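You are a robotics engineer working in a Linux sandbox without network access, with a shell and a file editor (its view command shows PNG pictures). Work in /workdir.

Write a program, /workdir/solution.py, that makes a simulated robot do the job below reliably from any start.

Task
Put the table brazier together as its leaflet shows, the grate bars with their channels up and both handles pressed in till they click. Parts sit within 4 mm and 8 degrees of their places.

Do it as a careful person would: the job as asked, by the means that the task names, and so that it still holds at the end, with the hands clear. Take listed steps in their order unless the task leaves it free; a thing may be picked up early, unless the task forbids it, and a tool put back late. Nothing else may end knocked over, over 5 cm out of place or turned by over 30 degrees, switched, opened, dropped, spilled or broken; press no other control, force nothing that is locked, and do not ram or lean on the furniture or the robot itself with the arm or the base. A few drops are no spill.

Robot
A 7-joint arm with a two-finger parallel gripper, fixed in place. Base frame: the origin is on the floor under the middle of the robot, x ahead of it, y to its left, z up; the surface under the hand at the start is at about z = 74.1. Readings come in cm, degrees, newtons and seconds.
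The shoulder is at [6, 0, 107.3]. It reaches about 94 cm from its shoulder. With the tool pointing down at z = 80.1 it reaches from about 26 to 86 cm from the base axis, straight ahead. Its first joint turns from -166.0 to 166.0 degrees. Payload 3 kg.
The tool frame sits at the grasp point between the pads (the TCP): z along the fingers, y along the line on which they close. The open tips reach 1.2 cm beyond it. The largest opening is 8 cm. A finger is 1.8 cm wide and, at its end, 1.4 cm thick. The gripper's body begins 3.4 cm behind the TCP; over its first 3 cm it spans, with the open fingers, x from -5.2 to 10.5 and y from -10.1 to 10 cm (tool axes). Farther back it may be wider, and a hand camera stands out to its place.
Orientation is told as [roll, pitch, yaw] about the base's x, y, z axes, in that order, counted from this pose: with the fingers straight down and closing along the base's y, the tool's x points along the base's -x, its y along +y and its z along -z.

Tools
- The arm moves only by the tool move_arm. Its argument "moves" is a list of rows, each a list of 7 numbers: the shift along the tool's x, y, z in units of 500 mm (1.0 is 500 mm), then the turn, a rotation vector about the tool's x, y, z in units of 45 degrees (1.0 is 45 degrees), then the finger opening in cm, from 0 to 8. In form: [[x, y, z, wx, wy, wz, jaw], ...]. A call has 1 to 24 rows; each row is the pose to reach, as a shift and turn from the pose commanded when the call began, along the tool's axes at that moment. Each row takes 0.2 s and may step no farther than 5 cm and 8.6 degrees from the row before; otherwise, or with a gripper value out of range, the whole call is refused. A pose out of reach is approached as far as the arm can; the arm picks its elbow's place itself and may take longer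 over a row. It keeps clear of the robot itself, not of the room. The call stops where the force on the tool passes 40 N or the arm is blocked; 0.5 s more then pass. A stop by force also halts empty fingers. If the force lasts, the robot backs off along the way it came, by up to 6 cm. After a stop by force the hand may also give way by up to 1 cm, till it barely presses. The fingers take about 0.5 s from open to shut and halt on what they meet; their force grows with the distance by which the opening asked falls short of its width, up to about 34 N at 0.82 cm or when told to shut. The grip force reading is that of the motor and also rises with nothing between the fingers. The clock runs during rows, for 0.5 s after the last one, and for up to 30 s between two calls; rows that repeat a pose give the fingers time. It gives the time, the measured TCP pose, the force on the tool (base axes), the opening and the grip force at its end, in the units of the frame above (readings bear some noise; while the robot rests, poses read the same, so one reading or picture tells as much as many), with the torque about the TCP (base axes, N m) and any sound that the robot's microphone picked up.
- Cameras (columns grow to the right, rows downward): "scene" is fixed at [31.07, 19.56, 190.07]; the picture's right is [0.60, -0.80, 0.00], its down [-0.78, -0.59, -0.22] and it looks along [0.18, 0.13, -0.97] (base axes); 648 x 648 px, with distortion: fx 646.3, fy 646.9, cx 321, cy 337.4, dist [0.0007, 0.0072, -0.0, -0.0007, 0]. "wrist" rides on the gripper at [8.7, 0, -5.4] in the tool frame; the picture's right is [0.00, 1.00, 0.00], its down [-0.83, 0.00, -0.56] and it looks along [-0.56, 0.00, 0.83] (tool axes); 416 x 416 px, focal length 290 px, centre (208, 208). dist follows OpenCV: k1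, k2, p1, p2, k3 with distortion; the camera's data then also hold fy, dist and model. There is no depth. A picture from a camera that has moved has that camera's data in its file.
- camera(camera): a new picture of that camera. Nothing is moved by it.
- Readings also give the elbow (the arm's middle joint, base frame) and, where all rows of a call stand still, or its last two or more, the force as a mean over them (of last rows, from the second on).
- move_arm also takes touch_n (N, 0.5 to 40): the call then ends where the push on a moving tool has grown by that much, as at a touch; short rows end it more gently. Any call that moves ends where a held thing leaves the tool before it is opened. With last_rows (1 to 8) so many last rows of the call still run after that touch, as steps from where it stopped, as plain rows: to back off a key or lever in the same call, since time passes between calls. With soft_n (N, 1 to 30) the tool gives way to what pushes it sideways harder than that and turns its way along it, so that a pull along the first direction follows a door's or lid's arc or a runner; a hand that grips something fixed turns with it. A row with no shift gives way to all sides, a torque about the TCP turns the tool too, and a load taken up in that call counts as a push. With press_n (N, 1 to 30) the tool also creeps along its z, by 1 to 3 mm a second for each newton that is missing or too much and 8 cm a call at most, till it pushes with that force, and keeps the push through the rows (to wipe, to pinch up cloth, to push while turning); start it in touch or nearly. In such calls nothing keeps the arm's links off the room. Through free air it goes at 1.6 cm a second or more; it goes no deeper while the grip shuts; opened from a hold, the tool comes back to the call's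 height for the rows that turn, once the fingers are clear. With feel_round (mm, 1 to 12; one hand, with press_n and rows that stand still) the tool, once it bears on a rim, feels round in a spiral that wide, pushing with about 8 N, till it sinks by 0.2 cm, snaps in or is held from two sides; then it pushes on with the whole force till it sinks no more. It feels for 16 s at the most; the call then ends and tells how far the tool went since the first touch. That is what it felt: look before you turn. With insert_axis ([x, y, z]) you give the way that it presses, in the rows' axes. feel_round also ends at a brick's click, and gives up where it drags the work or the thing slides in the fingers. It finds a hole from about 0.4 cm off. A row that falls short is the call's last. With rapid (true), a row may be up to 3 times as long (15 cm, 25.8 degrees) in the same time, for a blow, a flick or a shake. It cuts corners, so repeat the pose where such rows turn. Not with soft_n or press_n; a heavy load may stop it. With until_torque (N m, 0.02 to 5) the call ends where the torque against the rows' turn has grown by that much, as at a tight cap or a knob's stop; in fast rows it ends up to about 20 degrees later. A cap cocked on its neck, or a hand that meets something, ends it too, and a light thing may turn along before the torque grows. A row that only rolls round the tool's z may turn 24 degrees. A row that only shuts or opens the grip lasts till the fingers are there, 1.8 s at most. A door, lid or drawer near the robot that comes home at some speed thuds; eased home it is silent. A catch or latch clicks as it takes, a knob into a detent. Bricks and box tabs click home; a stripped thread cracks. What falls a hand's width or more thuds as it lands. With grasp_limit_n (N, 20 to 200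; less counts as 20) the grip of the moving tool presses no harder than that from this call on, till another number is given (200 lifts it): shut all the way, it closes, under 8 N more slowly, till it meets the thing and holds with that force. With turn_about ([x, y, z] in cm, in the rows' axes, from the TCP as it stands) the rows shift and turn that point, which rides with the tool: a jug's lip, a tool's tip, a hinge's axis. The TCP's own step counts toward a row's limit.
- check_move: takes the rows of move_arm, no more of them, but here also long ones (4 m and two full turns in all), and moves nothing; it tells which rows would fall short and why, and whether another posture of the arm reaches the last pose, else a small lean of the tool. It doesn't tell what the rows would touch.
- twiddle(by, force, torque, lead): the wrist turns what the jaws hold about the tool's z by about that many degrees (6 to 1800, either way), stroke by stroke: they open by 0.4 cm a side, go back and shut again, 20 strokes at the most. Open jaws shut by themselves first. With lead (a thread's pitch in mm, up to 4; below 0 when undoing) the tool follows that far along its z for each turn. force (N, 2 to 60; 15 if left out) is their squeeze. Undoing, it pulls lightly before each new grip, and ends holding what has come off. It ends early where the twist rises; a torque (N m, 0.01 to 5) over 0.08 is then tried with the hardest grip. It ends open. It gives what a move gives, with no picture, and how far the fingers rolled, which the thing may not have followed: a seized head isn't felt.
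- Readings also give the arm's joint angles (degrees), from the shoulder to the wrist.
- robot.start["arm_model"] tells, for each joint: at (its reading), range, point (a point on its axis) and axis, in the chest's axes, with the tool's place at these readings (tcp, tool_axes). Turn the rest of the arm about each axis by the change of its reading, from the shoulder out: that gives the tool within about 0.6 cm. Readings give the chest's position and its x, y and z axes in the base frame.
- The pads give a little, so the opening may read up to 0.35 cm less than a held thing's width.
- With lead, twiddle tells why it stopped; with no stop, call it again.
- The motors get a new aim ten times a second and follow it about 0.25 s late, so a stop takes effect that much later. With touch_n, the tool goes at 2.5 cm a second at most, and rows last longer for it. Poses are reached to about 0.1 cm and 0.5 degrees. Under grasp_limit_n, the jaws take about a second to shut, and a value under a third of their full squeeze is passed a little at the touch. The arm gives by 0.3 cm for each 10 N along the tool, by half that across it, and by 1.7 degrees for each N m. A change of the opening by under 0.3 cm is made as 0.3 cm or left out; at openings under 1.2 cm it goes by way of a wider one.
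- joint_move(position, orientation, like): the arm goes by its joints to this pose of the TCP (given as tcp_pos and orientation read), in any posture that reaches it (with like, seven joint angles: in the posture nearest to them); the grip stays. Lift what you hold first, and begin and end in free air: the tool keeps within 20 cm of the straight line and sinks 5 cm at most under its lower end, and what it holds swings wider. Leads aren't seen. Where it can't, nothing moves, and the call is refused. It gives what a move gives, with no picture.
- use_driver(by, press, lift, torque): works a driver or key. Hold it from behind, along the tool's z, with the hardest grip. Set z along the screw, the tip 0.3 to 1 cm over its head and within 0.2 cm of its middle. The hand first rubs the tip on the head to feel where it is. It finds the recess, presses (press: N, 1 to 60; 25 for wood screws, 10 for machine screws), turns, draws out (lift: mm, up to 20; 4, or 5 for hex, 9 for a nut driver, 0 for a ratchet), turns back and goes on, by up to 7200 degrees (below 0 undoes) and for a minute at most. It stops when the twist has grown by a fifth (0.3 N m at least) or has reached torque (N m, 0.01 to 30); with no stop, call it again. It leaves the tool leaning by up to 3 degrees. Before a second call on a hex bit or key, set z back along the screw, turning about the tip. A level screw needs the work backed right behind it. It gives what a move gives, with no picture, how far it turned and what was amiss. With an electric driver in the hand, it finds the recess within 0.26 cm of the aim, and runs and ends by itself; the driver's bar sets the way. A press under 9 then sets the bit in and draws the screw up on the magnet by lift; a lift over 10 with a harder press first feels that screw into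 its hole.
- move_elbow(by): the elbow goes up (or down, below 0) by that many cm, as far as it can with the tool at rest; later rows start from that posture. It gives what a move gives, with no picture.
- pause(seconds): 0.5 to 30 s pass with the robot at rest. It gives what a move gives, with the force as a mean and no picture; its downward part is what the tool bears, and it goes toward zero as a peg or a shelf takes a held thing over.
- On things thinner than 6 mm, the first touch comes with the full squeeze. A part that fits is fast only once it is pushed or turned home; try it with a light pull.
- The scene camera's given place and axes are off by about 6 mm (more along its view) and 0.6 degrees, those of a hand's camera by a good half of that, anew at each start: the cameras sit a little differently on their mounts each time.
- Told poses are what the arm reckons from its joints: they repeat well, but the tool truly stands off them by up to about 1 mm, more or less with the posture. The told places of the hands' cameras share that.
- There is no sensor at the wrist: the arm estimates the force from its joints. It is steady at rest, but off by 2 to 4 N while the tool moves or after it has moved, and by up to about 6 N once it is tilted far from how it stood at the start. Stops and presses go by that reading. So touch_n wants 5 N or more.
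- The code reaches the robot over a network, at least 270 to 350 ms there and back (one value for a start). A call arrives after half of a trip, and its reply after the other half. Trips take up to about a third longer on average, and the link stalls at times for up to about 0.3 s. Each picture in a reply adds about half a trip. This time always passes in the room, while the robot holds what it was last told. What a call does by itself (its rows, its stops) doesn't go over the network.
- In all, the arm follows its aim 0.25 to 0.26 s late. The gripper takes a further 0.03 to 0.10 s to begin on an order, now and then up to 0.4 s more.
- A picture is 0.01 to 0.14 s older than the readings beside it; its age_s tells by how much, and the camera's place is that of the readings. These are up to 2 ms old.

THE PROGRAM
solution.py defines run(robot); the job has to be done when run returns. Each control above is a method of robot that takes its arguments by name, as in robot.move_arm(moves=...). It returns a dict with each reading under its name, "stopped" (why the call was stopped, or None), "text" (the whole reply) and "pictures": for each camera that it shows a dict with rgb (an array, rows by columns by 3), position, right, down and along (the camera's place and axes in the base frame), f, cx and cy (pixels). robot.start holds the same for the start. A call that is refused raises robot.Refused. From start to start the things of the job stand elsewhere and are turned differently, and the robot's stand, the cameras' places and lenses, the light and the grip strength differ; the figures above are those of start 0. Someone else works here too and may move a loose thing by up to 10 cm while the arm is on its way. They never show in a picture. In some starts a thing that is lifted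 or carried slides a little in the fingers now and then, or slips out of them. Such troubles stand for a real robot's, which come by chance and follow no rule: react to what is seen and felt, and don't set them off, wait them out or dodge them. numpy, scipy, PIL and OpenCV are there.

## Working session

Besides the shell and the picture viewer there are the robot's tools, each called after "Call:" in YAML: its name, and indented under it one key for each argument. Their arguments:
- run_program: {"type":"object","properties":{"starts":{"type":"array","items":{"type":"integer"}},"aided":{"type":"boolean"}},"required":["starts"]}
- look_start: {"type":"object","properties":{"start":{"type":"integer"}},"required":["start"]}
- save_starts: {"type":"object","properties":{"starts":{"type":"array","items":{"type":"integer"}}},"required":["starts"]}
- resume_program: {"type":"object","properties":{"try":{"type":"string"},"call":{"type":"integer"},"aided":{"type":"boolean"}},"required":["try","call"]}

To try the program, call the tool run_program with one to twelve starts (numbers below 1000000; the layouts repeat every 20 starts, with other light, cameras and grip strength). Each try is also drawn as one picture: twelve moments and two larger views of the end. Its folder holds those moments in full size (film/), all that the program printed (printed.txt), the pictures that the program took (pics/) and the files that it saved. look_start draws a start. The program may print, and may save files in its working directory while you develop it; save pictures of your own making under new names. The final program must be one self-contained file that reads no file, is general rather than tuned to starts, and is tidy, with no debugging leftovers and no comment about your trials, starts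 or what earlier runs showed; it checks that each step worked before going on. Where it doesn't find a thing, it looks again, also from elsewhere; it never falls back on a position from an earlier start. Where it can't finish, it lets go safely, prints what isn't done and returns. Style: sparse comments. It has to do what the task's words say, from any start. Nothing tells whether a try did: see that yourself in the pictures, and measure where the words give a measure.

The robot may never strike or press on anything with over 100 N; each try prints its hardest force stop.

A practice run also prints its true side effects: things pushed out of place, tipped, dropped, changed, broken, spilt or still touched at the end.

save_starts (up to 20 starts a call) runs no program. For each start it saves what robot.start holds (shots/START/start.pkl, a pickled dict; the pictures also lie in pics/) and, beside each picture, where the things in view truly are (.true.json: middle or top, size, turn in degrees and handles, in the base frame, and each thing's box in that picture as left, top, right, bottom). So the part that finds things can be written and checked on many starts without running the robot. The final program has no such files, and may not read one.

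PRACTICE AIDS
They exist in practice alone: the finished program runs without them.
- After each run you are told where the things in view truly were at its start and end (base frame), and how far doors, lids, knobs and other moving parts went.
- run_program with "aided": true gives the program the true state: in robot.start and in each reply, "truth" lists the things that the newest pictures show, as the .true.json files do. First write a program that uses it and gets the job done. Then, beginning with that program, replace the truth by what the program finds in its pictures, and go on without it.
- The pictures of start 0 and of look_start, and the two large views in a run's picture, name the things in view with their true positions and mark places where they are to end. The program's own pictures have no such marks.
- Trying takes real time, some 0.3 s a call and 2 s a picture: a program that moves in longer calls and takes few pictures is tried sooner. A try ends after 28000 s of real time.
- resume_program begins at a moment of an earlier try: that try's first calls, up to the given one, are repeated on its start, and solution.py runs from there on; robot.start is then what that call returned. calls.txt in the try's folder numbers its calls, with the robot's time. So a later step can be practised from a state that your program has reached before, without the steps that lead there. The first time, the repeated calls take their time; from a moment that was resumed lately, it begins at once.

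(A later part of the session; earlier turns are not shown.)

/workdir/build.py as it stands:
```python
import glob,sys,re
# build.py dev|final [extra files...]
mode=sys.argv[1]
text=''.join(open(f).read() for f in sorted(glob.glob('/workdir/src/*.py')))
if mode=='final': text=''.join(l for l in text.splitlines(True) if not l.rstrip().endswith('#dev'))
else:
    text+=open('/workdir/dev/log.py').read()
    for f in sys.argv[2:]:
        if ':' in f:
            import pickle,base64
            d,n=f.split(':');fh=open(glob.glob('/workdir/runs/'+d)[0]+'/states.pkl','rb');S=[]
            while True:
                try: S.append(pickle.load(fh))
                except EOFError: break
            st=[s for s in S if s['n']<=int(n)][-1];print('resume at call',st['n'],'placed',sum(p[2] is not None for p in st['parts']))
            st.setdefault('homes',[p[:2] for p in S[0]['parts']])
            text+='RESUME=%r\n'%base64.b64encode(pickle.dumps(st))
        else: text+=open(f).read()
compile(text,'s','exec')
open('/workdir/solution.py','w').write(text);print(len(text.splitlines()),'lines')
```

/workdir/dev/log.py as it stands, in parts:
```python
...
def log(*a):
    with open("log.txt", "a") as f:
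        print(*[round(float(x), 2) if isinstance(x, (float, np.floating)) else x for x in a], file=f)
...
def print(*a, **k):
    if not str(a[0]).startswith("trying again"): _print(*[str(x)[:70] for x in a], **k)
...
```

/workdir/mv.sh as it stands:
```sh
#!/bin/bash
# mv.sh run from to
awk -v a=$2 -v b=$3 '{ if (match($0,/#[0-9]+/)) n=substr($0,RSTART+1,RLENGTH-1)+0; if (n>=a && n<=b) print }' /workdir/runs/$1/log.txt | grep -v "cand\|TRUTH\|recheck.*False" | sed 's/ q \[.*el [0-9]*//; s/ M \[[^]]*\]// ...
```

Call:
resume_program:
  try: "033_start12"
  call: 533
  aided: true

```text
start 12: the program ran to its end; ended at 1576 s after 102 calls; force stops 0; side effects: none; picture: runs/035_start12/film.png
truly, at the start (base frame, cm): brazier pan middle [58.4, 28.3, 78.0], turned -86.0 degrees; grate bar middle [33.9, 58.7, 75.9], turned 4.0 degrees; grate bar middle [37.3, 58.9, 75.9], turned 4.0 degrees; grate bar middle [40.7, 59.2, 75.9], turned 4.0 degrees; grate bar middle [44.1, 59.4, 75.9], turned 4.0 degrees; grate bar middle [47.4, 59.6, 75.9], turned 4.0 degrees; grate bar middle [50.8, 59.9, 75.9], turned 4.0 degrees; grate bar middle [54.2, 60.1, 75.9], turned 4.0 degrees; grate bar middle [57.6, 60.3, 75.9], turned 4.0 degrees; grate bar middle [61.0, 60.6, 75.9], turned 4.0 degrees; grate comb middle [39.6, 27.1, 75.7], turned -81.0 degrees; grate comb middle [43.4, 27.7, 75.7], turned -81.0 degrees; grease gutter middle [35.3, 26.5, 74.9], turned -81.0 degrees; small firebrick middle [40.0, -8.6, 74.9], turned -7.0 degrees; small firebrick middle [51.7, -8.1, 75.0], turned 7.0 degrees; small firebrick middle [59.2, -7.2, 75.0], turned 7.0 degrees
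truly, at the end (base frame, cm): brazier pan middle [58.4, 28.3, 78.0], turned -86.0 degrees; grate bar middle [60.6, 16.5, 84.3], turned -86.0 degrees; grate bar middle [60.3, 19.5, 84.3], turned -86.0 degrees; grate bar middle [60.1, 22.5, 84.3], turned -86.0 degrees; grate bar middle [59.9, 25.4, 84.3], turned -86.0 degrees; grate bar middle [59.6, 28.4, 84.3], turned -86.0 degrees; grate bar middle [59.5, 31.4, 84.3], turned -86.0 degrees; grate bar middle [59.2, 34.4, 84.3], turned -86.0 degrees; grate bar middle [59.1, 37.4, 84.3], turned 94.0 degrees; grate bar middle [58.9, 40.4, 84.3], turned -86.0 degrees; grate comb middle [66.6, 29.0, 82.9], turned -86.0 degrees; grate comb middle [54.8, 28.1, 82.9], turned -86.0 degrees; grease gutter middle [50.5, 27.7, 81.8], turned -86.0 degrees; small firebrick middle [61.3, 19.1, 80.0], turned -86.0 degrees; small firebrick middle [59.9, 37.8, 80.0], turned -86.0 degrees; small firebrick middle [60.5, 31.6, 80.0], turned -86.0 degrees
not done: handle 2
```

```bash
cd /workdir; python3 sm.py '035*' x 2200
```

```text
035_start12 (end handle 2 #635) | #0 unwind; #553 found 0.76 [36. -2. 2.] 83; [handle 2] #579 the hand can't get at the handle
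```

```bash
cd /workdir; python3 build.py dev
```

```text
2120 lines
```

Call:
run_program:
  starts: [80,82,84,85,87,88,90,93]
  aided: true

```text
start 80: the program ran to its end; ended at 1075 s after 530 calls; force stops 0; side effects: none; picture: runs/036_start80/film.png
truly, at the start (base frame, cm): brazier pan middle [55.5, 39.6, 78.8], turned -48.0 degrees; grate bar middle [20.6, 48.5, 76.7], turned 54.0 degrees; grate bar middle [22.6, 51.2, 76.7], turned 54.0 degrees; grate bar middle [24.6, 54.0, 76.7], turned 54.0 degrees; grate bar middle [26.6, 56.8, 76.7], turned 54.0 degrees; grate bar middle [28.6, 59.5, 76.7], turned 54.0 degrees; grate bar middle [30.6, 62.3, 76.7], turned 54.0 degrees; grate bar middle [32.6, 65.0, 76.7], turned 54.0 degrees; grate bar middle [34.6, 67.8, 76.7], turned 54.0 degrees; grate bar middle [36.6, 70.5, 76.7], turned 54.0 degrees; grate comb middle [41.5, 27.0, 76.5], turned -51.0 degrees; grate comb middle [44.4, 29.4, 76.5], turned -51.0 degrees; grease gutter middle [38.1, 24.2, 75.6], turned -51.0 degrees; small firebrick middle [66.3, -3.2, 75.7], turned -121.0 degrees; small firebrick middle [68.7, 8.0, 75.7], turned 42.0 degrees; small firebrick middle [74.3, 13.1, 75.7], turned 42.0 degrees
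truly, at the end (base frame, cm): brazier pan middle [55.5, 39.6, 78.8], turned -48.0 degrees; grate bar middle [64.4, 31.7, 85.1], turned -48.0 degrees; grate bar middle [62.4, 33.9, 85.1], turned -48.0 degrees; grate bar middle [60.4, 36.1, 85.1], turned -48.0 degrees; grate bar middle [58.4, 38.3, 85.1], turned -48.0 degrees; grate bar middle [56.3, 40.4, 85.1], turned -48.0 degrees; grate bar middle [54.3, 42.7, 85.1], turned -48.0 degrees; grate bar middle [52.3, 45.0, 85.1], turned -48.0 degrees; grate bar middle [50.3, 47.2, 85.1], turned -48.0 degrees; grate bar middle [48.3, 49.4, 85.1], turned -48.0 degrees; grate comb middle [61.5, 45.2, 83.7], turned -48.0 degrees; grate comb middle [52.7, 37.2, 83.7], turned -48.0 degrees; grease gutter middle [49.5, 34.3, 82.5], turned -48.0 degrees; small firebrick middle [50.8, 48.1, 80.7], turned -48.0 degrees; small firebrick middle [63.4, 34.2, 80.7], turned -48.0 degrees; small firebrick middle [55.0, 43.5, 80.7], turned -48.0 degrees
the brazier is assembled

start 82: the program ran to its end; ended at 1128 s after 527 calls; force stops 0; side effects: none; picture: runs/036_start82/film.png
truly, at the start (base frame, cm): brazier pan middle [66.3, 18.7, 79.2], turned -83.0 degrees; grate bar middle [40.8, 49.0, 77.1], turned 1.0 degrees; grate bar middle [44.2, 49.1, 77.1], turned 1.0 degrees; grate bar middle [47.6, 49.1, 77.1], turned 1.0 degrees; grate bar middle [51.0, 49.2, 77.1], turned 1.0 degrees; grate bar middle [54.4, 49.3, 77.1], turned 1.0 degrees; grate bar middle [57.8, 49.4, 77.1], turned 1.0 degrees; grate bar middle [61.2, 49.4, 77.1], turned 1.0 degrees; grate bar middle [64.6, 49.5, 77.1], turned 1.0 degrees; grate bar middle [68.0, 49.6, 77.1], turned 1.0 degrees; grate comb middle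 [46.9, 15.9, 76.9], turned -86.0 degrees; grate comb middle [50.6, 16.2, 76.9], turned -86.0 degrees; grease gutter middle [42.5, 15.6, 76.0], turned -86.0 degrees; small firebrick middle [51.0, -15.3, 76.1], turned 6.0 degrees; small firebrick middle [58.5, -14.6, 76.1], turned 6.0 degrees; small firebrick middle [66.1, -13.8, 76.1], turned 6.0 degrees
truly, at the end (base frame, cm): brazier pan middle [66.3, 18.8, 79.2], turned -83.0 degrees; grate bar middle [69.0, 7.1, 85.5], turned -83.0 degrees; grate bar middle [68.7, 10.1, 85.5], turned -83.0 degrees; grate bar middle [66.5, 27.9, 85.5], turned -83.0 degrees; grate bar middle [68.3, 13.0, 85.5], turned -83.0 degrees; grate bar middle [68.0, 16.0, 85.5], turned -83.0 degrees; grate bar middle [67.5, 19.0, 85.5], turned -83.0 degrees; grate bar middle [67.1, 22.0, 85.5], turned -83.0 degrees; grate bar middle [66.9, 25.0, 85.5], turned -83.0 degrees; grate bar middle [66.0, 30.9, 85.5], turned -83.0 degrees; grate comb middle [74.4, 19.9, 84.1], turned -83.0 degrees; grate comb middle [62.7, 18.4, 84.1], turned -83.0 degrees; grease gutter middle [58.4, 17.8, 82.9], turned -83.0 degrees; small firebrick middle [67.4, 28.4, 81.1], turned -83.0 degrees; small firebrick middle [69.7, 9.8, 81.1], turned -83.0 degrees; small firebrick middle [68.2, 22.2, 81.1], turned -83.0 degrees
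the brazier is assembled

start 84: the program ran to its end; ended at 1008 s after 467 calls; force stops 0; side effects: none; picture: runs/036_start84/film.png
truly, at the start (base frame, cm): brazier pan middle [64.4, 16.3, 78.4], turned -82.0 degrees; grate bar middle [42.1, 49.7, 76.3], turned 3.0 degrees; grate bar middle [45.5, 49.9, 76.3], turned 3.0 degrees; grate bar middle [48.9, 50.1, 76.3], turned 3.0 degrees; grate bar middle [52.3, 50.2, 76.3], turned 3.0 degrees; grate bar middle [55.7, 50.4, 76.3], turned 3.0 degrees; grate bar middle [59.1, 50.6, 76.3], turned 3.0 degrees; grate bar middle [62.5, 50.8, 76.3], turned 3.0 degrees; grate bar middle [65.9, 51.0, 76.3], turned 3.0 degrees; grate bar middle [69.3, 51.2, 76.3], turned 3.0 degrees; grate comb middle [41.9, 18.7, 76.1], turned -80.0 degrees; grate comb middle [45.6, 19.4, 76.1], turned -80.0 degrees; grease gutter middle [37.6, 18.0, 75.3], turned -80.0 degrees; small firebrick middle [45.2, -20.6, 75.4], turned 9.0 degrees; small firebrick middle [52.8, -23.5, 75.4], turned 26.0 degrees; small firebrick middle [60.2, -18.2, 75.4], turned 9.0 degrees
truly, at the end (base frame, cm): brazier pan middle [64.5, 16.4, 78.4], turned -82.0 degrees; grate bar middle [67.5, 4.8, 84.7], turned -82.0 degrees; grate bar middle [66.9, 7.7, 84.7], turned -82.0 degrees; grate bar middle [66.5, 10.7, 84.7], turned -82.0 degrees; grate bar middle [66.2, 13.7, 84.7], turned -82.0 degrees; grate bar middle [65.7, 16.6, 84.7], turned -82.0 degrees; grate bar middle [65.4, 19.6, 84.7], turned -82.0 degrees; grate bar middle [64.9, 22.6, 84.7], turned -82.0 degrees; grate bar middle [64.5, 25.6, 84.7], turned -82.0 degrees; grate bar middle [64.1, 28.6, 84.7], turned -82.0 degrees; grate comb middle [72.5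, 17.6, 83.3], turned -82.0 degrees; grate comb middle [60.9, 16.0, 83.3], turned -82.0 degrees; grease gutter middle [56.6, 15.3, 82.2], turned -82.0 degrees; small firebrick middle [68.0, 7.4, 80.4], turned -82.0 degrees; small firebrick middle [65.5, 26.0, 80.4], turned 98.0 degrees; small firebrick middle [66.4, 19.9, 80.4], turned -82.0 degrees
the brazier is assembled

start 85: the program ran to its end; ended at 915 s after 462 calls; force stops 0; side effects: none; picture: runs/036_start85/film.png
truly, at the start (base frame, cm): brazier pan middle [66.2, 4.1, 78.6], turned -90.0 degrees; grate bar middle [50.8, 34.6, 76.5], turned 12.0 degrees; grate bar middle [54.1, 35.3, 76.5], turned 12.0 degrees; grate bar middle [57.5, 36.0, 76.5], turned 12.0 degrees; grate bar middle [60.8, 36.7, 76.5], turned 12.0 degrees; grate bar middle [64.1, 37.4, 76.5], turned 12.0 degrees; grate bar middle [67.5, 38.2, 76.5], turned 12.0 degrees; grate bar middle [70.8, 38.9, 76.5], turned 12.0 degrees; grate bar middle [74.1, 39.6, 76.5], turned 12.0 degrees; grate bar middle [77.4, 40.3, 76.5], turned 12.0 degrees; grate comb middle [47.0, 4.3, 76.3], turned -88.0 degrees; grate comb middle [50.8, 4.4, 76.3], turned -88.0 degrees; grease gutter middle [42.6, 4.1, 75.4], turned -88.0 degrees; small firebrick middle [48.7, -30.3, 75.5], turned 2.0 degrees; small firebrick middle [56.3, -30.0, 75.5], turned 2.0 degrees; small firebrick middle [63.9, -29.7, 75.5], turned 2.0 degrees
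truly, at the end (base frame, cm): brazier pan middle [66.3, 4.0, 78.6], turned -90.0 degrees; grate bar middle [67.6, -7.9, 84.9], turned -90.0 degrees; grate bar middle [67.7, -4.9, 84.9], turned -90.0 degrees; grate bar middle [67.6, -1.9, 84.9], turned -90.0 degrees; grate bar middle [67.5, 1.1, 84.9], turned -90.0 degrees; grate bar middle [67.6, 4.1, 84.9], turned -90.0 degrees; grate bar middle [67.5, 7.1, 84.9], turned -90.0 degrees; grate bar middle [67.5, 10.1, 84.9], turned -90.0 degrees; grate bar middle [67.7, 13.1, 84.9], turned -90.0 degrees; grate bar middle [67.5, 16.1, 84.9], turned -90.0 degrees; grate comb middle [74.5, 4.1, 83.5], turned -90.0 degrees; grate comb middle [62.7, 4.1, 83.5], turned -90.0 degrees; grease gutter middle [58.4, 4.1, 82.3], turned -90.0 degrees; small firebrick middle [68.6, 13.4, 80.5], turned -90.0 degrees; small firebrick middle [68.5, -5.3, 80.5], turned -90.0 degrees; small firebrick middle [68.5, 7.2, 80.5], turned -90.0 degrees
the brazier is assembled

start 87: the program ran to its end; ended at 1094 s after 540 calls; force stops 1, the hardest at 64 N; side effects: none; picture: runs/036_start87/film.png
truly, at the start (base frame, cm): brazier pan middle [58.5, 14.6, 78.7], turned -84.0 degrees; grate bar middle [39.9, 47.5, 76.6], turned 6.0 degrees; grate bar middle [43.3, 47.9, 76.6], turned 6.0 degrees; grate bar middle [46.6, 48.2, 76.6], turned 6.0 degrees; grate bar middle [50.0, 48.6, 76.6], turned 6.0 degrees; grate bar middle [53.4, 49.0, 76.6], turned 6.0 degrees; grate bar middle [56.8, 49.3, 76.6], turned 6.0 degrees; grate bar middle [60.2, 49.7, 76.6], turned 6.0 degrees; grate bar middle [63.5, 50.0, 76.6], turned 6.0 degrees; grate bar middle [66.9, 50.4, 76.6], turned 6.0 degrees; grate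 comb middle [40.6, 14.1, 76.4], turned -84.0 degrees; grate comb middle [44.4, 14.5, 76.4], turned -84.0 degrees; grease gutter middle [36.2, 13.7, 75.5], turned -84.0 degrees; small firebrick middle [41.1, -23.2, 75.6], turned 144.0 degrees; small firebrick middle [50.7, -18.0, 75.6], turned -176.0 degrees; small firebrick middle [58.2, -24.5, 75.6], turned 6.0 degrees
truly, at the end (base frame, cm): brazier pan middle [58.6, 14.6, 78.7], turned -83.0 degrees; grate bar middle [61.3, 3.0, 85.0], turned -83.0 degrees; grate bar middle [60.9, 5.9, 85.0], turned -83.0 degrees; grate bar middle [60.5, 8.9, 85.0], turned -84.0 degrees; grate bar middle [60.2, 11.9, 85.0], turned -84.0 degrees; grate bar middle [59.8, 14.8, 85.0], turned -84.0 degrees; grate bar middle [59.4, 17.8, 85.0], turned -84.0 degrees; grate bar middle [59.1, 20.8, 85.0], turned -84.0 degrees; grate bar middle [58.7, 23.8, 85.0], turned -83.0 degrees; grate bar middle [58.4, 26.8, 85.0], turned -83.0 degrees; grate comb middle [66.7, 15.7, 83.6], turned -83.0 degrees; grate comb middle [55.0, 14.3, 83.6], turned 97.0 degrees; grease gutter middle [50.7, 13.7, 82.4], turned -84.0 degrees; small firebrick middle [59.7, 24.2, 80.6], turned 97.0 degrees; small firebrick middle [61.8, 5.6, 80.6], turned 96.0 degrees; small firebrick middle [60.4, 18.0, 80.6], turned -83.0 degrees
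the brazier is assembled

start 88: the program ran to its end; ended at 999 s after 486 calls; force stops 0; side effects: none; picture: runs/036_start88/film.png
truly, at the start (base frame, cm): brazier pan middle [65.9, 24.3, 78.0], turned -85.0 degrees; grate bar middle [44.9, 56.2, 75.9], turned -5.0 degrees; grate bar middle [48.3, 55.9, 75.9], turned -5.0 degrees; grate bar middle [51.7, 55.6, 75.9], turned -5.0 degrees; grate bar middle [55.1, 55.4, 75.9], turned -5.0 degrees; grate bar middle [58.5, 55.1, 75.9], turned -5.0 degrees; grate bar middle [61.8, 54.8, 75.9], turned -5.0 degrees; grate bar middle [65.2, 54.5, 75.9], turned -5.0 degrees; grate bar middle [68.6, 54.3, 75.9], turned -5.0 degrees; grate bar middle [72.0, 54.0, 75.9], turned -5.0 degrees; grate comb middle [45.9, 20.2, 75.6], turned -84.0 degrees; grate comb middle [49.7, 20.6, 75.6], turned -84.0 degrees; grease gutter middle [40.9, 22.7, 74.8], turned 99.0 degrees; small firebrick middle [48.8, -16.8, 74.9], turned 133.0 degrees; small firebrick middle [60.3, -16.6, 74.9], turned 8.0 degrees; small firebrick middle [67.4, -11.1, 74.9], turned 1.0 degrees
truly, at the end (base frame, cm): brazier pan middle [65.9, 24.4, 78.0], turned -85.0 degrees; grate bar middle [68.3, 12.6, 84.3], turned -85.0 degrees; grate bar middle [68.0, 15.6, 84.3], turned -85.0 degrees; grate bar middle [67.7, 18.6, 84.3], turned -85.0 degrees; grate bar middle [67.5, 21.6, 84.3], turned -85.0 degrees; grate bar middle [67.2, 24.6, 84.3], turned -85.0 degrees; grate bar middle [66.9, 27.5, 84.3], turned -85.0 degrees; grate bar middle [66.6, 30.5, 84.3], turned -85.0 degrees; grate bar middle [66.4, 33.5, 84.3], turned -85.0 degrees; grate bar middle [66.1, 36.5, 84.3], turned -85.0 degrees; grate comb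 middle [74.1, 25.2, 82.8], turned -85.0 degrees; grate comb middle [62.3, 24.1, 82.8], turned -85.0 degrees; grease gutter middle [58.0, 23.6, 81.7], turned 95.0 degrees; small firebrick middle [67.3, 33.9, 79.9], turned 95.0 degrees; small firebrick middle [69.0, 15.2, 79.9], turned -85.0 degrees; small firebrick middle [67.9, 27.7, 79.9], turned -85.0 degrees
the brazier is assembled

start 90: the program ran to its end; ended at 922 s after 465 calls; force stops 1, the hardest at 40 N; side effects: none; picture: runs/036_start90/film.png
truly, at the start (base frame, cm): brazier pan middle [64.0, 0.3, 78.1], turned -96.0 degrees; grate bar middle [52.6, 34.6, 76.0], turned -15.0 degrees; grate bar middle [55.9, 33.8, 76.0], turned -15.0 degrees; grate bar middle [59.2, 32.9, 76.0], turned -15.0 degrees; grate bar middle [62.5, 32.1, 76.0], turned -15.0 degrees; grate bar middle [65.8, 31.2, 76.0], turned -15.0 degrees; grate bar middle [69.1, 30.4, 76.0], turned -15.0 degrees; grate bar middle [72.4, 29.5, 76.0], turned -15.0 degrees; grate bar middle [75.7, 28.7, 76.0], turned -15.0 degrees; grate bar middle [78.9, 27.8, 76.0], turned -15.0 degrees; grate comb middle [46.4, 2.9, 75.7], turned -97.0 degrees; grate comb middle [50.2, 2.4, 75.7], turned -97.0 degrees; grease gutter middle [42.0, 3.4, 74.9], turned -97.0 degrees; small firebrick middle [40.3, -34.5, 75.0], turned -20.0 degrees; small firebrick middle [49.3, -34.3, 75.0], turned -13.0 degrees; small firebrick middle [58.1, -34.3, 75.0], turned -2.0 degrees
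truly, at the end (base frame, cm): brazier pan middle [64.0, 0.3, 78.1], turned -96.0 degrees; grate bar middle [64.2, -11.7, 84.4], turned -95.0 degrees; grate bar middle [64.4, -8.7, 84.4], turned -96.0 degrees; grate bar middle [64.6, -5.7, 84.4], turned -96.0 degrees; grate bar middle [64.9, -2.7, 84.4], turned -96.0 degrees; grate bar middle [65.2, 0.3, 84.4], turned -96.0 degrees; grate bar middle [65.6, 3.3, 84.4], turned -96.0 degrees; grate bar middle [65.8, 6.3, 84.4], turned -96.0 degrees; grate bar middle [66.1, 9.2, 84.4], turned -96.0 degrees; grate bar middle [66.4, 12.3, 84.4], turned -96.0 degrees; grate comb middle [72.1, -0.4, 82.9], turned -96.0 degrees; grate comb middle [60.4, 0.8, 82.9], turned -96.0 degrees; grease gutter middle [56.1, 1.1, 81.8], turned -96.0 degrees; small firebrick middle [67.2, 9.4, 80.0], turned -96.0 degrees; small firebrick middle [65.4, -9.2, 80.0], turned -96.0 degrees; small firebrick middle [66.6, 3.3, 80.0], turned -96.0 degrees
the brazier is assembled

start 93: the program ran to its end; ended at 890 s after 461 calls; force stops 0; side effects: none; picture: runs/036_start93/film.png
truly, at the start (base frame, cm): brazier pan middle [65.2, 3.9, 79.9], turned -91.0 degrees; grate bar middle [44.0, 36.1, 77.8], turned -7.0 degrees; grate bar middle [47.4, 35.6, 77.8], turned -7.0 degrees; grate bar middle [50.8, 35.2, 77.8], turned -7.0 degrees; grate bar middle [54.1, 34.7, 77.8], turned -7.0 degrees; grate bar middle [57.5, 34.3, 77.8], turned -7.0 degrees; grate bar middle [60.9, 33.8, 77.8], turned -7.0 degrees; grate bar middle [64.3, 33.4, 77.8], turned -7.0 degrees; grate bar middle [67.6, 33.0, 77.8], turned -7.0 degrees; grate bar middle [71.0, 32.5, 77.8], turned -7.0 degrees; grate comb middle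 [47.4, 3.6, 77.6], turned -92.0 degrees; grate comb middle [51.2, 3.5, 77.6], turned -92.0 degrees; grease gutter middle [43.0, 3.7, 76.8], turned -92.0 degrees; small firebrick middle [46.6, -35.8, 76.9], turned -3.0 degrees; small firebrick middle [54.9, -35.7, 76.9], turned 168.0 degrees; small firebrick middle [62.8, -31.4, 76.9], turned -3.0 degrees
truly, at the end (base frame, cm): brazier pan middle [65.2, 3.9, 79.9], turned -90.0 degrees; grate bar middle [66.3, -8.0, 86.2], turned -91.0 degrees; grate bar middle [66.3, -5.0, 86.2], turned -90.0 degrees; grate bar middle [66.3, -2.0, 86.2], turned -90.0 degrees; grate bar middle [66.4, 1.0, 86.2], turned -91.0 degrees; grate bar middle [66.4, 4.0, 86.2], turned -90.0 degrees; grate bar middle [66.5, 7.0, 86.2], turned -90.0 degrees; grate bar middle [66.4, 10.0, 86.2], turned -90.0 degrees; grate bar middle [66.5, 13.0, 86.2], turned -90.0 degrees; grate bar middle [66.5, 16.0, 86.2], turned -90.0 degrees; grate comb middle [73.3, 4.0, 84.8], turned -90.0 degrees; grate comb middle [61.5, 4.0, 84.8], turned -90.0 degrees; grease gutter middle [57.3, 4.0, 83.7], turned -90.0 degrees; small firebrick middle [67.5, 13.3, 81.9], turned -90.0 degrees; small firebrick middle [67.4, -5.4, 81.9], turned 90.0 degrees; small firebrick middle [67.5, 7.1, 81.9], turned -90.0 degrees
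the brazier is assembled
```

```bash
cd /workdir; python3 sm.py '036*' q 1200
```

```text
036_start80 (end handle 2 #530) | [brick 2] #64 slide 0.0,-0.3,-0; [pot] #131 high 0.4; [comb 1] #182 high 0.98; #187 high 1.15; #195 off [0.8, 0.2, 0.2, -0.5] unseen; #195 a comb does not sit right; #216 found 1.05 [-3. 8. 10.] 10; #216 unsure comb True; [comb 2] #245 pull comb [-3.25 -2.66 -0. ] 0.0; #249 survey; [bar 8] #443 slide -0.2,-0.3,4; [handle 1] #486 high 2.86
036_start82 (end handle 2 #527) | [brick 3] #84 slide 0.0,-0.4,-0; [brick 4] #108 high 0.37; #121 off [0.4, -0.2, -0.3, 0.1]; #121 a firebrick does not sit right; [comb 2] #195 pull comb [-4.19 -0.31 -0. ] 0.0; #199 survey; #209 unwind; [bar 3] #295 the part slipped out of the fingers; #313 found 0.87 [-18. -11. 1.] 46; #319 lay [-9. 1. 11.] 10 lean 39; #342 found 1.03 [-9. 1. 11.] 0 grate bar 8; [bar 6] #412 slide -0.1,-0.3,4; [bar 9] #451 slide 0.1,-0.3,-0; #459 the pan was not where it had been; [handle 1] #484 high 3.1
036_start84 (end handle 2 #467) | [brick 1] #54 off [-0.0, 0.0, 0.1, 3.0]; [brick 4] #115 off [0.2, -0.2, -0.2, -0.3]; #115 a firebrick does not sit right; [comb 2] #188 pull comb [-4.13 -0.73 -0. ] 0.0; #192 survey
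036_start85 (end handle 2 #462) | [comb 2] #180 pull comb [-4.19 -0.14 -0. ] 0.0; #184 survey; [bar 8] #377 slide -0.1,0.3,0; [bar 9] #398 slide 0.1,-0.5,-0
036_start87 (end handle 2 #540) | [brick 2] #63 slide -0.0,-0.3,-0; [brick 4] #103 the part slipped out of the fingers; #114 found 1.16 [29. 9. 2.] 0; [pot] #142 the fingers did not get round the grease pot; #153 found 1.67 [ 29. -15. 3.] 1; #153 unsure grease pot False; [gutter] #183 stuck; [comb 1] #200 pull comb [-4.18 -0.42 -0. ] 0.0; #204 survey; #214 unwind; #241 slide -0.1,-0.9,0; [comb 2] #259 FORCE 64 N  0.0 0.59 22.6; #259 the hand met something on its way; [bar 1] #293 slide -0.1,-0.4,5; [bar 3] #332 the part slipped out of the fingers; #348 found 1.14 [-35. -8. 3.] 0
036_start88 (end handle 2 #486) | [comb 2] #178 pull comb [-4.18 -0.43 -0. ] 0.0; #182 survey; [bar 9] #387 pull grate bar [-4.19 0.34 0. ] 0.0; #391 survey
036_start90 (end handle 2 #465) | [brick 2] #68 FORCE 40 N  4.65 4.98 0.0; [comb 1] #162 pull comb [-4.17 0.53 -0. ] 0.0; #166 survey; #176 unwind
036_start93 (end handle 2 #461) | [comb 1] #162 pull comb [-4.2 0.11 -0. ] 0.0; #166 survey; [comb 2] #220 slide -0.1,-0.4,2; [bar 5] #320 slide -0.1,0.0,4
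('hold', 'comb') 25 [0.61 0.64 0.79]; ('hold', 'firebrick') 37 [0.59 0.67 0.77]; ('hold', 'grate bar') 83 [0.46 0.61 0.74]; ('hold', 'grease pot') 9 [0.54 0.58 0.74]; ('hold', 'gutter') 15 [0.69 0.7  0.74]; ('hold', 'handle') 19 [0.76 0.76 0.8 ]; ('pan', 'pan') 330 [0.3  0.41 0.5 ]; ('refit', 'comb') 49 [0.35 0.56 0.65]; ('refit', 'firebrick') 118 [0.52 0.65 0.84]; ('refit', 'grate bar') 338 [0.45 0.51 0.71]; ('refit', 'grease pot') 24 [0.57 0.65 0.72]; ('refit', 'gutter') 24 [0.56 0.57 0.66]; ('refit', 'handle') 48 [0.52 0.55 0.67]; ('stray', 'comb') 1 [1.05 1.05 1.05]; ('stray', 'firebrick') 1 [1.16 1.16 1.16]; ('stray', 'grate bar') 3 [0.87 0.89 1.03]; ('stray', 'grease pot') 1 [1.67 1.67 1.67]; 
```

```bash
cd /workdir; sed -i "s/| cut -c1-170/| sed \"s\/{'stops so.*\/\/\" | cut -c1-170/" mv.sh; ./mv.sh 036_start87 252 261; echo; ./mv.sh 036_start82 104 133 | grep -v "jaw 8.0"; echo; ./mv.sh 036_start84 115 127 | grep -v "jaw 8.0"; grep -h TRUTH runs/036_start8[24]/log.txt | tail -4 | sed -n '1p;3p' | sed 's/  */ /g' | grep -o "firebrick[^t]*t[0-9]*"
```

```text
 mv#252 t549.7 n11 [44.89 7.37 85.9 ] [0. -0.4 94.3] F [0.6 -1.8 -0.2] jaw 8.0 7.97 0.1 
 #253 refit comb moved [-0.03 -0.03 0.04 -1.23 -0.02 -0.05] support 0.66 err [-0.03 -0.07 -0.1 ] tilt 0.57 0
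 lean 20.0 wrist 21.84 25.28 2.37 [1. 0.96]
 mv#254 t553.1 n5 [39.04 12.4 80.88] [-20.2 -0.1 94.5] F [1.3 -3.4 -1.1] jaw 4.0 3.98 0.0 
 #255 refit comb moved [0.02 0.04 0.04 0.75 -0.06 0.04] support 0.62 err [-0.01 -0.05 -0.06] tilt 0.18 0
 lean 20.0 wrist 21.89 25.27 2.34 [1.05 0.98]
 mv#256 t555.6 n4 [39.56 12.45 79.65] [-20.1 0. 94.5] F [-0.7 -2.6 -0.1] jaw 2.34 2.36 0.1 
 mv#257 t557.8 n7 [40.42 12.53 77.31] [-20.1 0. 94.5] F [0.4 -1.8 -3.1] jaw 2.34 2.36 0.0 {'touch_n': 7} 
 mv#258 t559.2 n2 [40.4 12.54 77.32] [-19.5 0. 94.5] F [1.1 -1.1 -2.4] jaw 0.0 0.83 23.0 
 mv#259 t560.7 n5 [40.99 12.4 78.44] [-19.6 0.2 94.6] F [0.3 -3.1 -1.2] jaw 0.0 0.59 22.6 stopped in row 4: the force on the tool passed its limit at 64 N (the 
MISHAP the hand met something on its way
===== comb 2
put [-0. -0. 0.6 -0. 0. 0. ] [0.6 0.62] 49.66 -145.21
 mv#260 t562.7 n5 [40.95 12.49 87.53] [-20.3 0.2 94.4] F [0.8 -1.8 -4.9] jaw 0.0 0.49 23.1 
 mv#261 t568.4 n24 [54.5 15.52 88.41] [-19. 0.3 -80.5] F [-2.9 -1.6 -3.7] jaw 0.0 0.49 22.7 

 mv#104 t212.8 n22 [68.8 15.83 84.85] [-10. 0.1 7.6] F [-2.3 1.3 1.1] jaw 0.0 4.65 25.1 
 #105 hold firebrick moved [0.01 0.18 0. 8.76 -0.08 -0.02] support 0.73 err [-0.14 6.3 2.39] tilt 7.62 0
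 #105 pan pan moved [-0.01 -0.01 0. 0. -0. -0.02] support 0.5 err [0.04 -0.05 -0.06] tilt 0.0 0
 mv#106 t215.4 n4 [68.86 15.87 84.29] [-10. 0.2 7.1] F [0.1 0.9 -0.5] jaw 0.0 4.65 24.8 
 mv#107 t216.4 n1 [68.87 15.88 83.88] [-9.5 0.1 7.1] F [-2.2 -1.1 -0.5] jaw 0.0 4.65 25.4 
 mv#108 t218.9 n8 [68.92 15.88 82.59] [-9.5 0.1 7.1] F [-0.1 0.2 -1.6] jaw 0.0 4.65 25.4 {'touch_n': 6} stopped in row 8: touch
seated 0.37 [-0.1 0.2 -1.6]
 mv#109 t220.8 n5 [68.91 15.96 84.87] [-9.9 0.7 7.1] F [-0.4 1.6 -2.7] jaw 0.0 4.65 25.5 
 #110 hold firebrick moved [0.03 0.16 -0.02 8.19 -0.1 -0.08] support 0.72 err [-0.02 6.44 2.44] tilt 7.03 0
 #110 pan pan moved [0.03 0.04 0. 0. -0. 0.01] support 0.5 err [0.07 -0. -0.06] tilt 0.0 0
 mv#111 t223.5 n4 [68.91 15.94 84.37] [-9.4 0.6 7.6] F [0.1 1.8 -1.4] jaw 0.0 4.65 25.4 
 mv#112 t224.6 n1 [68.91 15.85 83.96] [-8.9 0.5 7.6] F [-0.4 0.8 -0.9] jaw 0.0 4.65 24.9 
 mv#113 t227.3 n8 [68.91 15.93 82.29] [-8.9 0.2 7.2] F [-0.5 1.6 1. ] jaw 0.0 4.62 25.1 {'touch_n': 6} stopped in row 8: touch
seated 0.04 [-0.5 1.6 1. ]
 mv#114 t228.3 n1 [68.89 15.91 82.31] [-9. 0.3 7.1] F [-0.2 0.3 -0.8] jaw 0.0 4.62 25.0 
 mv#115 t230.1 n2 [68.91 15.9 82.3 ] [-9.1 0.2 7.2] F [-0.9 0.1 -0.2] jaw 4.87 4.79 0.3 
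 mv#116 t232.3 n7 [68.87 15.93 84.79] [-9.1 0.1 7.1] F [0. -1.7 -0.2] jaw 4.87 4.79 0.0 
 mv#117 t234.0 n4 [68.95 15.88 86.31] [-9.1 0.1 7.1] F [-1.8 -1.1 -1.4] jaw 4.87 4.79 0.0 
 #121 pan pan moved [-0.01 -0.03 0. 0. -0. -0.03] support 0.51 err [0.06 -0.04 -0.06] tilt 0.0 0
 #121 refit firebrick moved [-0.09 -0.06 0.02 -0.08 -0.59 -0.15] support 0.85 err [-0.09 6.12 0.02] tilt 0.59 0
placed firebrick True [-0.09 -0.06 0.02 -0.08 -0.59 -0.15]
 #121 refit firebrick moved [0.35 -0.22 -0.26 0.13 -0.96 0.28] support 0.87 err [0.31 -0.23 -0.27] tilt 0.97 0
placed firebrick True [0.35 -0.22 -0.26 0.13 -0.96 0.28]
MISHAP a firebrick does not sit right
NOTE review
 #131 pan pan moved [0.01 0.01 0. -0. -0. 0.02] support 0.5 err [0.07 -0.02 -0.06] tilt 0.0 0
===== grease pot
plan 5.22 [0. 0.] [0. 0.24 6. ]
 lean 5.87 wrist 102.43 34.3 5.0 [1.49 1.16]
 #133 refit grease pot moved [-0.05 -0.03 -0.01 -0.19 0.03 -0.42] support 0.69
 lean 5.71 wrist 101.99 34.32 5.0 [1.49 1.16]

 #115 pan pan moved [0.01 -0. 0. 0. -0. -0.01] support 0.43 err [0.06 -0.05 -0.03] tilt 0.01 0
 #115 refit firebrick moved [-0.04 -0.02 0.04 0.86 -0.62 0.63] support 0.83 err [0.09 6.18 -0.13] tilt 1.06 0
placed firebrick True [-0.04 -0.02 0.04 0.86 -0.62 0.63]
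 #115 refit firebrick moved [0.19 -0.22 -0.21 -0.27 -2.22 1.01] support 0.81 err [0.21 -0.2 -0.3 ] tilt 2.24 0
placed firebrick True [0.19 -0.22 -0.21 -0.27 -2.22 1.01]
MISHAP a firebrick does not sit right
NOTE review
 #125 pan pan moved [0.01 -0.02 0. -0. -0. 0.03] support 0.44 err [0.08 -0.06 -0.03] tilt 0.01 0
===== grease pot
plan 5.03 [0. 0.] [0. 0.2 -0. ]
 lean 0.25 wrist 23.53 30.99 5.0 [1.51 0.51]
 #127 refit grease pot moved [-0.07 0. -0.01 0.12 0.01 -2.18] support 0.7
 lean 0.33 wrist 21.31 30.95 5.0 [1.5 0.59]
firebrick[-9.43 2.29 6.91] t0
firebrick[9.31 2.27 6.91] t0
firebrick[-3.18 2.32 6.91] t0
firebrick[9.35 2.26 6.98] t0
firebrick[-9.42 2.3 6.98] t0
firebrick[-3.26 2.37 6.98] t0
```

```bash
cd /workdir; grep -A0 "mv#25[4-9]\|mv#260" runs/036_start87/log.txt | sed 's/  */ /g' | cut -c1-230; python3 - <<'EOF'
import glob,re
for d in sorted(glob.glob('/workdir/runs/02[2-9]*')+glob.glob('/workdir/runs/036*')):
    try: L=open(d+'/log.txt').read()
    except: continue
    out=[]
    for sec in L.split('===== ')[1:]:
        if sec.startswith('comb') and ' lean ' in sec:
            a=sec.split(' lean ')[-1];l=a.split('\n')
            mv=[x for x in l if 'jaw 0.0' in x][:2]
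            out.append('lean %s str %s '%(l[0].split()[0][:4],l[0].split()[3][:2])+'/'.join(x.split('jaw 0.0 ')[1].split()[0] for x in mv)+(' miss '+' '.join(mv[1].split('miss [')[1].split()[:3]) if len(mv)>1 else '')+' FORCE'*('limit' in sec)+' thud'*('thud' in sec))
    if out: print(d[14:],' | '.join(out))
EOF
```

```text
 mv#254 t553.1 n5 [39.04 12.4 80.88] [-20.2 -0.1 94.5] miss [ 0.02 0.04 0.11 0.2 -0.06 -0.02] F [ 1.3 -3.4 -1.1] M [0.32 0.03 0.13] jaw 4.0 3.98 0.0 q [ 1 11 10 153 -131 5 47] el 137 {'stops so far': 1}
--
 mv#256 t555.6 n4 [39.56 12.45 79.65] [-20.1 0. 94.5] miss [-0.01 -0. -0.02 0.1 -0. 0. ] F [-0.7 -2.6 -0.1] M [ 0.2 -0.03 0.08] jaw 2.34 2.36 0.1 q [ 0 14 11 151 -134 6 49] el 136 {'stops so far': 1}
 mv#257 t557.8 n7 [40.42 12.53 77.31] [-20.1 0. 94.5] miss [-0.02 -0.02 0.07 0.1 -0. 0. ] F [ 0.4 -1.8 -3.1] M [ 0.06 -0.1 0.06] jaw 2.34 2.36 0.0 q [ -2 19 13 148 -137 9 52] el 135 {'touch_n': 7} {'stops so far': 1}
 mv#258 t559.2 n2 [40.4 12.54 77.32] [-19.5 0. 94.5] miss [-0.02 0.01 0.02 -0.55 -0. 0. ] F [ 1.1 -1.1 -2.4] M [0.09 0.32 0.03] jaw 0.0 0.83 23.0 q [ -1 19 12 148 -136 8 51] el 134 {'stops so far': 1}
 mv#259 t560.7 n5 [40.99 12.4 78.44] [-19.6 0.2 94.6] miss [ 0.17 0.1 1.97 -0.17 0.15 -0.16] F [ 0.3 -3.1 -1.2] M [0.26 0.39 0.13] jaw 0.0 0.59 22.6 q [ 0 18 10 148 -133 7 47] el 135 stopped in row 4: the force on the tool passed 
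--
 mv#260 t562.7 n5 [40.95 12.49 87.53] [-20.3 0.2 94.4] miss [-0.09 0. -0.1 0.7 0.07 0.19] F [ 0.8 -1.8 -4.9] M [ 0.08 -0.08 0.01] jaw 0.0 0.49 23.1 q [ 8 -4 -1 164 -76 1 -12] el 139 {'stops so far': '2, the hardest at 64 N'}
022_start25 lean 4.01 str 33 0.49/0.49 miss -0.02 0.02 0.02 | lean 8.0 str 31 0.49/0.49 miss -0.01 0.05 -0.09
022_start40 lean 8.0 str 34 0.49/0.49 miss 0.07 -0. 0.02 | lean 12.0 str 34 0.49/0.49 miss 0.04 -0.04 0.03
022_start43 lean 0.13 str 39 0.51/0.51 miss -0.03 0. 0.04 | lean 12.0 str 37 0.53/0.48 miss -0.01 0.03 0.04
022_start7 lean 0.15 str 26 0.49/0.49 miss -0.01 0.04 -0.07 | lean 16.0 str 25 0.56/0.49 miss 0.05 0.01 -0.02
023_start61 lean 0.03 str 40 0.5/0.5 miss 0.04 0.02 0.01 | lean 16.0 str 40 0.58/0.49 miss 0. 0.01 0.02
023_start63 lean 0.22 str 38 0.5/0.5 miss -0.01 -0.07 0.03 | lean 8.0 str 37 0.5/0.5 miss -0.04 0.02 -0.04
023_start66 lean 0.03 str 41 0.5/0.5 miss -0.03 0.05 0.01 | lean 16.0 str 39 0.6/0.48 miss -0. -0. 0.05
023_start69 lean 0.17 str 31 0.51/0.51 miss 0.05 -0.02 -0.06 | lean 16.0 str 30 0.6/0.48 miss 0.03 -0.11 -0.03
023_start71 lean 0.16 str 33 0.51/0.51 miss -0.03 0.09 0.03 | lean 0.12 str 33 0.51/0.51 miss -0.07 0.01 0.
023_start72 lean 8.0 str 36 0.49/0.49 miss 0. 0. 0. | lean 20.0 str 33 0.65/0.49 miss -0.01 -0.02 0.
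023_start74 lean 0.26 str 43 0.51/0.51 miss -0.02 0.04 -0.02 | lean 0.05 str 42 0.51/0.51 miss -0.05 -0.01 0.06
023_start75 lean 0.22 str 29 0.49/0.49 miss 0.04 -0. -0. | lean 16.0 str 28 0.61/0.49 miss -0.03 -0.05 0.02
026_start10 lean 0.01 str 29 0.51/0.51 miss -0.01 -0. -0.01 | lean 16.0 str 28 0.57/0.49 miss 0.03 -0. 0.06
026_start2 lean 0.04 str 35 0.49/0.49 miss 0.04 0. -0.02 | lean 0.02 str 39  | lean 0.16 str 38 
026_start21 lean 0.18 str 40 0.49/0.49 miss -0.01 0.01 -0. | lean 16.0 str 39 0.67/0.49 miss 0.01 -0.02 -0.04
026_start25 lean 7.32 str 33 0.49/0.49 miss -0.02 0.06 -0.02 | lean 4.0 str 32 0.49/0.49 miss 0.06 0.04 -0.
026_start34 lean 0.15 str 43 0.52/0.52 miss 0.05 -0.01 0.05 | lean 0.06 str 43 0.52/0.52 miss -0.01 0.02 0.02
026_start6 lean 4.0 str 40 0.5/0.5 miss 0. -0. 0.03 | lean 16.0 str 39 0.57/0.5 miss 0.02 0.03 0.06
026_start7 lean 0.06 str 29  | lean 0.02 str 30 
028_start13 lean 0.04 str 30 0.49/0.49 miss 0.05 0.04 -0.01 thud
029_start11 lean 4.24 str 35 0.52/0.52 miss 0.07 0.03 -0.03 | lean 0.07 str 34 0.52/0.52 miss 0. -0.03 -0.04
029_start12 lean 0.28 str 31 0.49/0.49 miss 0.03 0.06 -0.01 | lean 7.12 str 37 0.49/0.49 miss -0.02 0.03 -0.05
029_start19 lean 0.02 str 32 0.49/0.49 miss -0.01 0.05 0.02 | lean 0.03 str 36 0.49/0.49 miss 0.01 0.02 -0.03
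029_start36 lean 0.01 str 35 0.51/0.51 miss 0.05 0.03 -0. | lean 16.0 str 34 0.66/0.51 miss -0.03 0.07 0.06
036_start80 lean 8.0 str 35 0.5/0.5 miss 0.01 -0.01 0.01 | lean 3.6 str 62 0.5/0.5 miss 0.01 0.02 0.01 | lean 8.0 str 34 0.5/0.5 miss 0.04 -0.03 0.03
036_start82 lean 0.12 str 35 0.49/0.49 miss 0.04 0. 0.01 | lean 0.02 str 35 0.49/0.49 miss 0.01 -0.03 0.02
036_start84 lean 0.25 str 32 0.49/0.49 miss 0.01 0.07 -0.01 | lean 0.06 str 32 0.49/0.49 miss 0.02 0.04 0.04
036_start85 lean 8.0 str 31 0.5/0.5 miss -0.06 -0. -0.09 | lean 4.0 str 32 0.5/0.5 miss 0. 0.04 -0.02
036_start87 lean 0.16 str 25 0.49/0.48 miss -0.02 0.07 -0.07 | lean 20.0 str 25 0.83/0.59 miss 0.17 0.1 1.97 FORCE
036_start88 lean 0.15 str 36 0.5/0.5 miss -0.03 -0.02 0.07 | lean 0.05 str 36 0.5/0.5 miss 0.01 0. 0.05
036_start90 lean 0.11 str 29 0.5/0.5 miss 0.02 0.04 0.01 | lean 16.0 str 28 0.62/0.5 miss 0.06 0.01 0.
036_start93 lean 0.38 str 29 0.5/0.5 miss -0.05 0.05 0.02 | lean 16.0 str 28 0.62/0.5 miss 0.01 0.04 0.
```

```bash
cd /workdir; ./mv.sh 036_start80 176 195 | grep -v "jaw 8.0"; echo; ./mv.sh 036_start80 480 491;  ./mv.sh 036_start82 481 489 | grep -v mv#; echo; ./mv.sh 036_start87 181 187
```

```text
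 mv#176 t355.5 n5 [46.17 21.12 80.45] [-8. -0.1 129.6] F [-0.7 0.2 -2.2] jaw 0.0 0.5 42.8 
 #177 hold comb moved [-0.04 -0. 0.02 0.01 0.38 -0.02] support 0.61 err [-2.96 -0. -0.01] tilt 7.96 8
put [-0. -0. 0.6 0. -0. -180. ] [0.34 4.94] 63.09 51.81
 mv#178 t359.7 n13 [64.56 41.67 88.42] [-0.4 -0.3 131.8] F [2. 0.3 -2.4] jaw 0.0 0.5 42.7 
 #179 hold comb moved [0.09 0. -0.04 0. -0.08 -0. ] support 0.64 err [-2.96 0.02 -0.06] tilt 0.37 1
 #179 pan pan moved [-0.01 -0.01 0. -0. 0. 0.05] support 0.57 err [-0.01 -0.09 -0.04] tilt 0.0 0
 mv#180 t362.3 n4 [64.58 41.62 87.93] [0. -0.6 132.3] F [0. 0.5 -2.5] jaw 0.0 0.5 43.1 
 mv#181 t363.3 n1 [64.61 41.64 87.47] [0. -0.6 132.3] F [-0.8 0. -2.2] jaw 0.0 0.5 43.3 
 mv#182 t365.7 n10 [64.63 41.57 86.28] [0.1 -0.4 132.3] F [0.4 -0.3 -3.3] jaw 0.0 0.5 42.8 {'touch_n': 6} stopped in row 8: touch
seated 0.98 [0.4 -0.3 -3.3]
 mv#183 t367.6 n5 [64.58 41.6 88.49] [0.1 -0.3 132.4] F [1.7 0.9 -5.3] jaw 0.0 0.5 42.9 
 #184 hold comb moved [0.05 -0. 0.07 0.01 -0.98 0.01] support 0.66 err [-2.91 0.01 0.05] tilt 0.9 0
 #184 pan pan moved [-0.01 0.02 0. -0. 0. 0.07] support 0.61 err [-0.02 -0.07 -0.04] tilt 0.0 0
 mv#185 t370.2 n4 [64.61 41.69 87.92] [0.1 0.4 131.9] F [0. -0.4 -1.6] jaw 0.0 0.5 42.8 
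 mv#186 t371.2 n1 [64.54 41.65 87.48] [0.1 0.8 131.9] F [1.9 0.4 -3.2] jaw 0.0 0.5 42.8 
 mv#187 t373.5 n10 [64.63 41.67 86.46] [0. 0. 132.] F [-0.5 0.3 -2. ] jaw 0.0 0.5 42.5 {'touch_n': 6} stopped in row 7: touch
seated 1.15 [-0.5 0.3 -2. ]
 mv#188 t377.2 n3 [64.55 41.6 84.99] [-0.2 -2.7 131.8] F [-0. -1.1 1.7] jaw 0.0 0.5 42.5 {'press_n': 8, 'feel_round': 2, 'insert_axis': [1.224646799147353e-16, stopped in
seated -0.32 [-0.01 -1.13 1.68] wriggled
 mv#189 t378.2 n1 [64.56 41.61 85.01] [-0.3 -2.6 131.8] F [0.4 -0.2 -2.2] jaw 0.0 0.5 42.7 
 mv#190 t379.7 n2 [64.56 41.61 85.02] [-0.3 -2.6 131.7] F [0.7 0.2 -0.6] jaw 0.9 1.0 0.1 
 mv#191 t381.9 n7 [64.55 41.66 88. ] [-0.3 -2.6 131.7] F [0.5 0.6 -0.2] jaw 0.9 1.0 0.1 
 #195 pan pan moved [0.02 0.01 0. 0. -0. -0.05] support 0.57 err [-0. -0.05 -0.04] tilt 0.0 0
 #195 refit comb moved [0.79 0.19 0.16 -0.5 1.23 1.55] support 0.35 err [3.76 0.01 0.17] tilt 1.33 10
placed comb False [0.79 0.19 0.16 -0.5 1.23 1.55]
MISHAP a comb does not sit right

 mv#480 t983.0 n2 [61.11 15.26 82.13] [-0.1 0.1 42. ] F [-0. 0.8 -0. ] jaw 0.0 1.98 43.2 
 mv#481 t984.8 n5 [61.07 15.35 85.16] [0.1 0.5 42. ] F [-0.5 0.4 -0.1] jaw 0.0 1.98 43.0 
put [0. 0. -0. -0. 0. 0.] [0.8 5.4] 55.54 -54.79
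 mv#482 t989.8 n20 [45.92 50.58 92.41] [0. -0.1 41.8] F [-0.5 1.1 -0.3] jaw 0.0 1.98 42.9 
 #483 hold handle moved [-0.06 0.01 -0.02 0.1 0.39 -0.01] support 0.87
 #483 pan pan moved [-0.01 0.01 -0. -0. 0. -0. ] support 0.48 err [0.03 -0. -0.04] tilt 0.0 0
 mv#484 t992.8 n4 [45.86 50.6 91.83] [-0.4 -0.4 41.9] F [0.1 0.1 0.4] jaw 0.0 1.98 42.9 
 mv#485 t993.9 n1 [45.9 50.59 91.48] [-0.4 -0.4 42.3] F [-1.1 0.7 -0.3] jaw 0.0 1.98 43.4 
 mv#486 t995.8 n16 [45.81 50.54 90.72] [-0.4 -0.4 42.3] F [0.9 0.5 -0.5] jaw 0.0 1.98 42.8 {'touch_n': 6} stopped in row 6: touch
seated 2.86 [0.9 0.5 -0.5]
 mv#487 t997.4 n4 [45.8 50.6 92.56] [-0.4 -0.4 41.9] F [0.9 0.8 -1. ] jaw 0.0 1.98 43.3 
 #488 hold handle moved [-0.01 0.01 -0.01 0.04 0.1 0.03] support 0.86
 #488 pan pan moved [0.02 0.01 0. -0. 0. 0. ] support 0.5 err [0.05 0. -0.04] tilt 0.0 0
 mv#489 t1000.2 n4 [45.83 50.59 91.83] [-0.4 -0.4 41.8] F [-1.3 0.6 -0.1] jaw 0.0 1.98 43.5 
 mv#490 t1001.2 n1 [45.85 50.6 91.52] [-0.4 -1.2 41.9] F [0.7 1.3 -1.1] jaw 0.0 1.98 43.3 
 mv#491 t1005.3 n16 [45.82 50.57 87.95] [-0.2 -0.7 42.2] F [0.7 -0.7 0.6] jaw 0.0 1.98 43.5 {'touch_n': 6} stopped in row 16: touch
seated 0.09 [0.7 -0.7 0.6]
 #481 hold handle moved [-0.1 0.01 -0.1 0.19 0.91 -0.21] support 0.81
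 #481 pan pan moved [-0.02 -0. -0. -0. -0. -0. ] support 0.43 err [0.02 -0.01 -0.06] tilt 0.0 0
seated 3.1 [-1.3 1.5 -1.1]
 #486 hold handle moved [-0.14 0.01 -0.03 0.03 1.04 0.06] support 0.79
 #486 pan pan moved [0.01 -0.01 -0. -0. -0. 0. ] support 0.45 err [0.03 -0.02 -0.06] tilt 0.0 0
seated 0.07 [-1.1 0.6 1.3]

 mv#181 t374.4 n5 [36.69 9.03 79.35] [-3.8 0.3 95.9] F [-0.9 -1.8 -3. ] jaw 0.0 2.4 23.0 
 #182 hold gutter moved [-0.01 -0.01 -0.11 0.09 0.75 -0.16] support 0.7 err [-0.08 -0.06 -0. ] tilt 3.79 3
put [-0. -0. -0. 0. 0. 180.] [0.15 2.92] 37.39 40.62
 mv#183 t376.8 n14 [36.74 9.05 79.97] [-3.7 0.3 95.9] F [0.8 -2.1 -4.1] jaw 0.0 2.4 23.1 stopped in row 2: the arm was blocked (arm near the robot's body); the {'out of r
NOTE stuck
 mv#185 t379.1 n8 [36.73 9.04 80.79] [-3.7 0.3 96. ] F [-0.9 -0.7 -5.5] jaw 0.0 2.4 22.7 {'out of reach, approached as far as the arm can': "row 2 (row 2: the 
 mv#186 t382.9 n12 [48.19 12.39 99.75] [0.2 0. 16.4] F [0.3 -2.2 -2.9] jaw 0.0 2.4 22.9 
```

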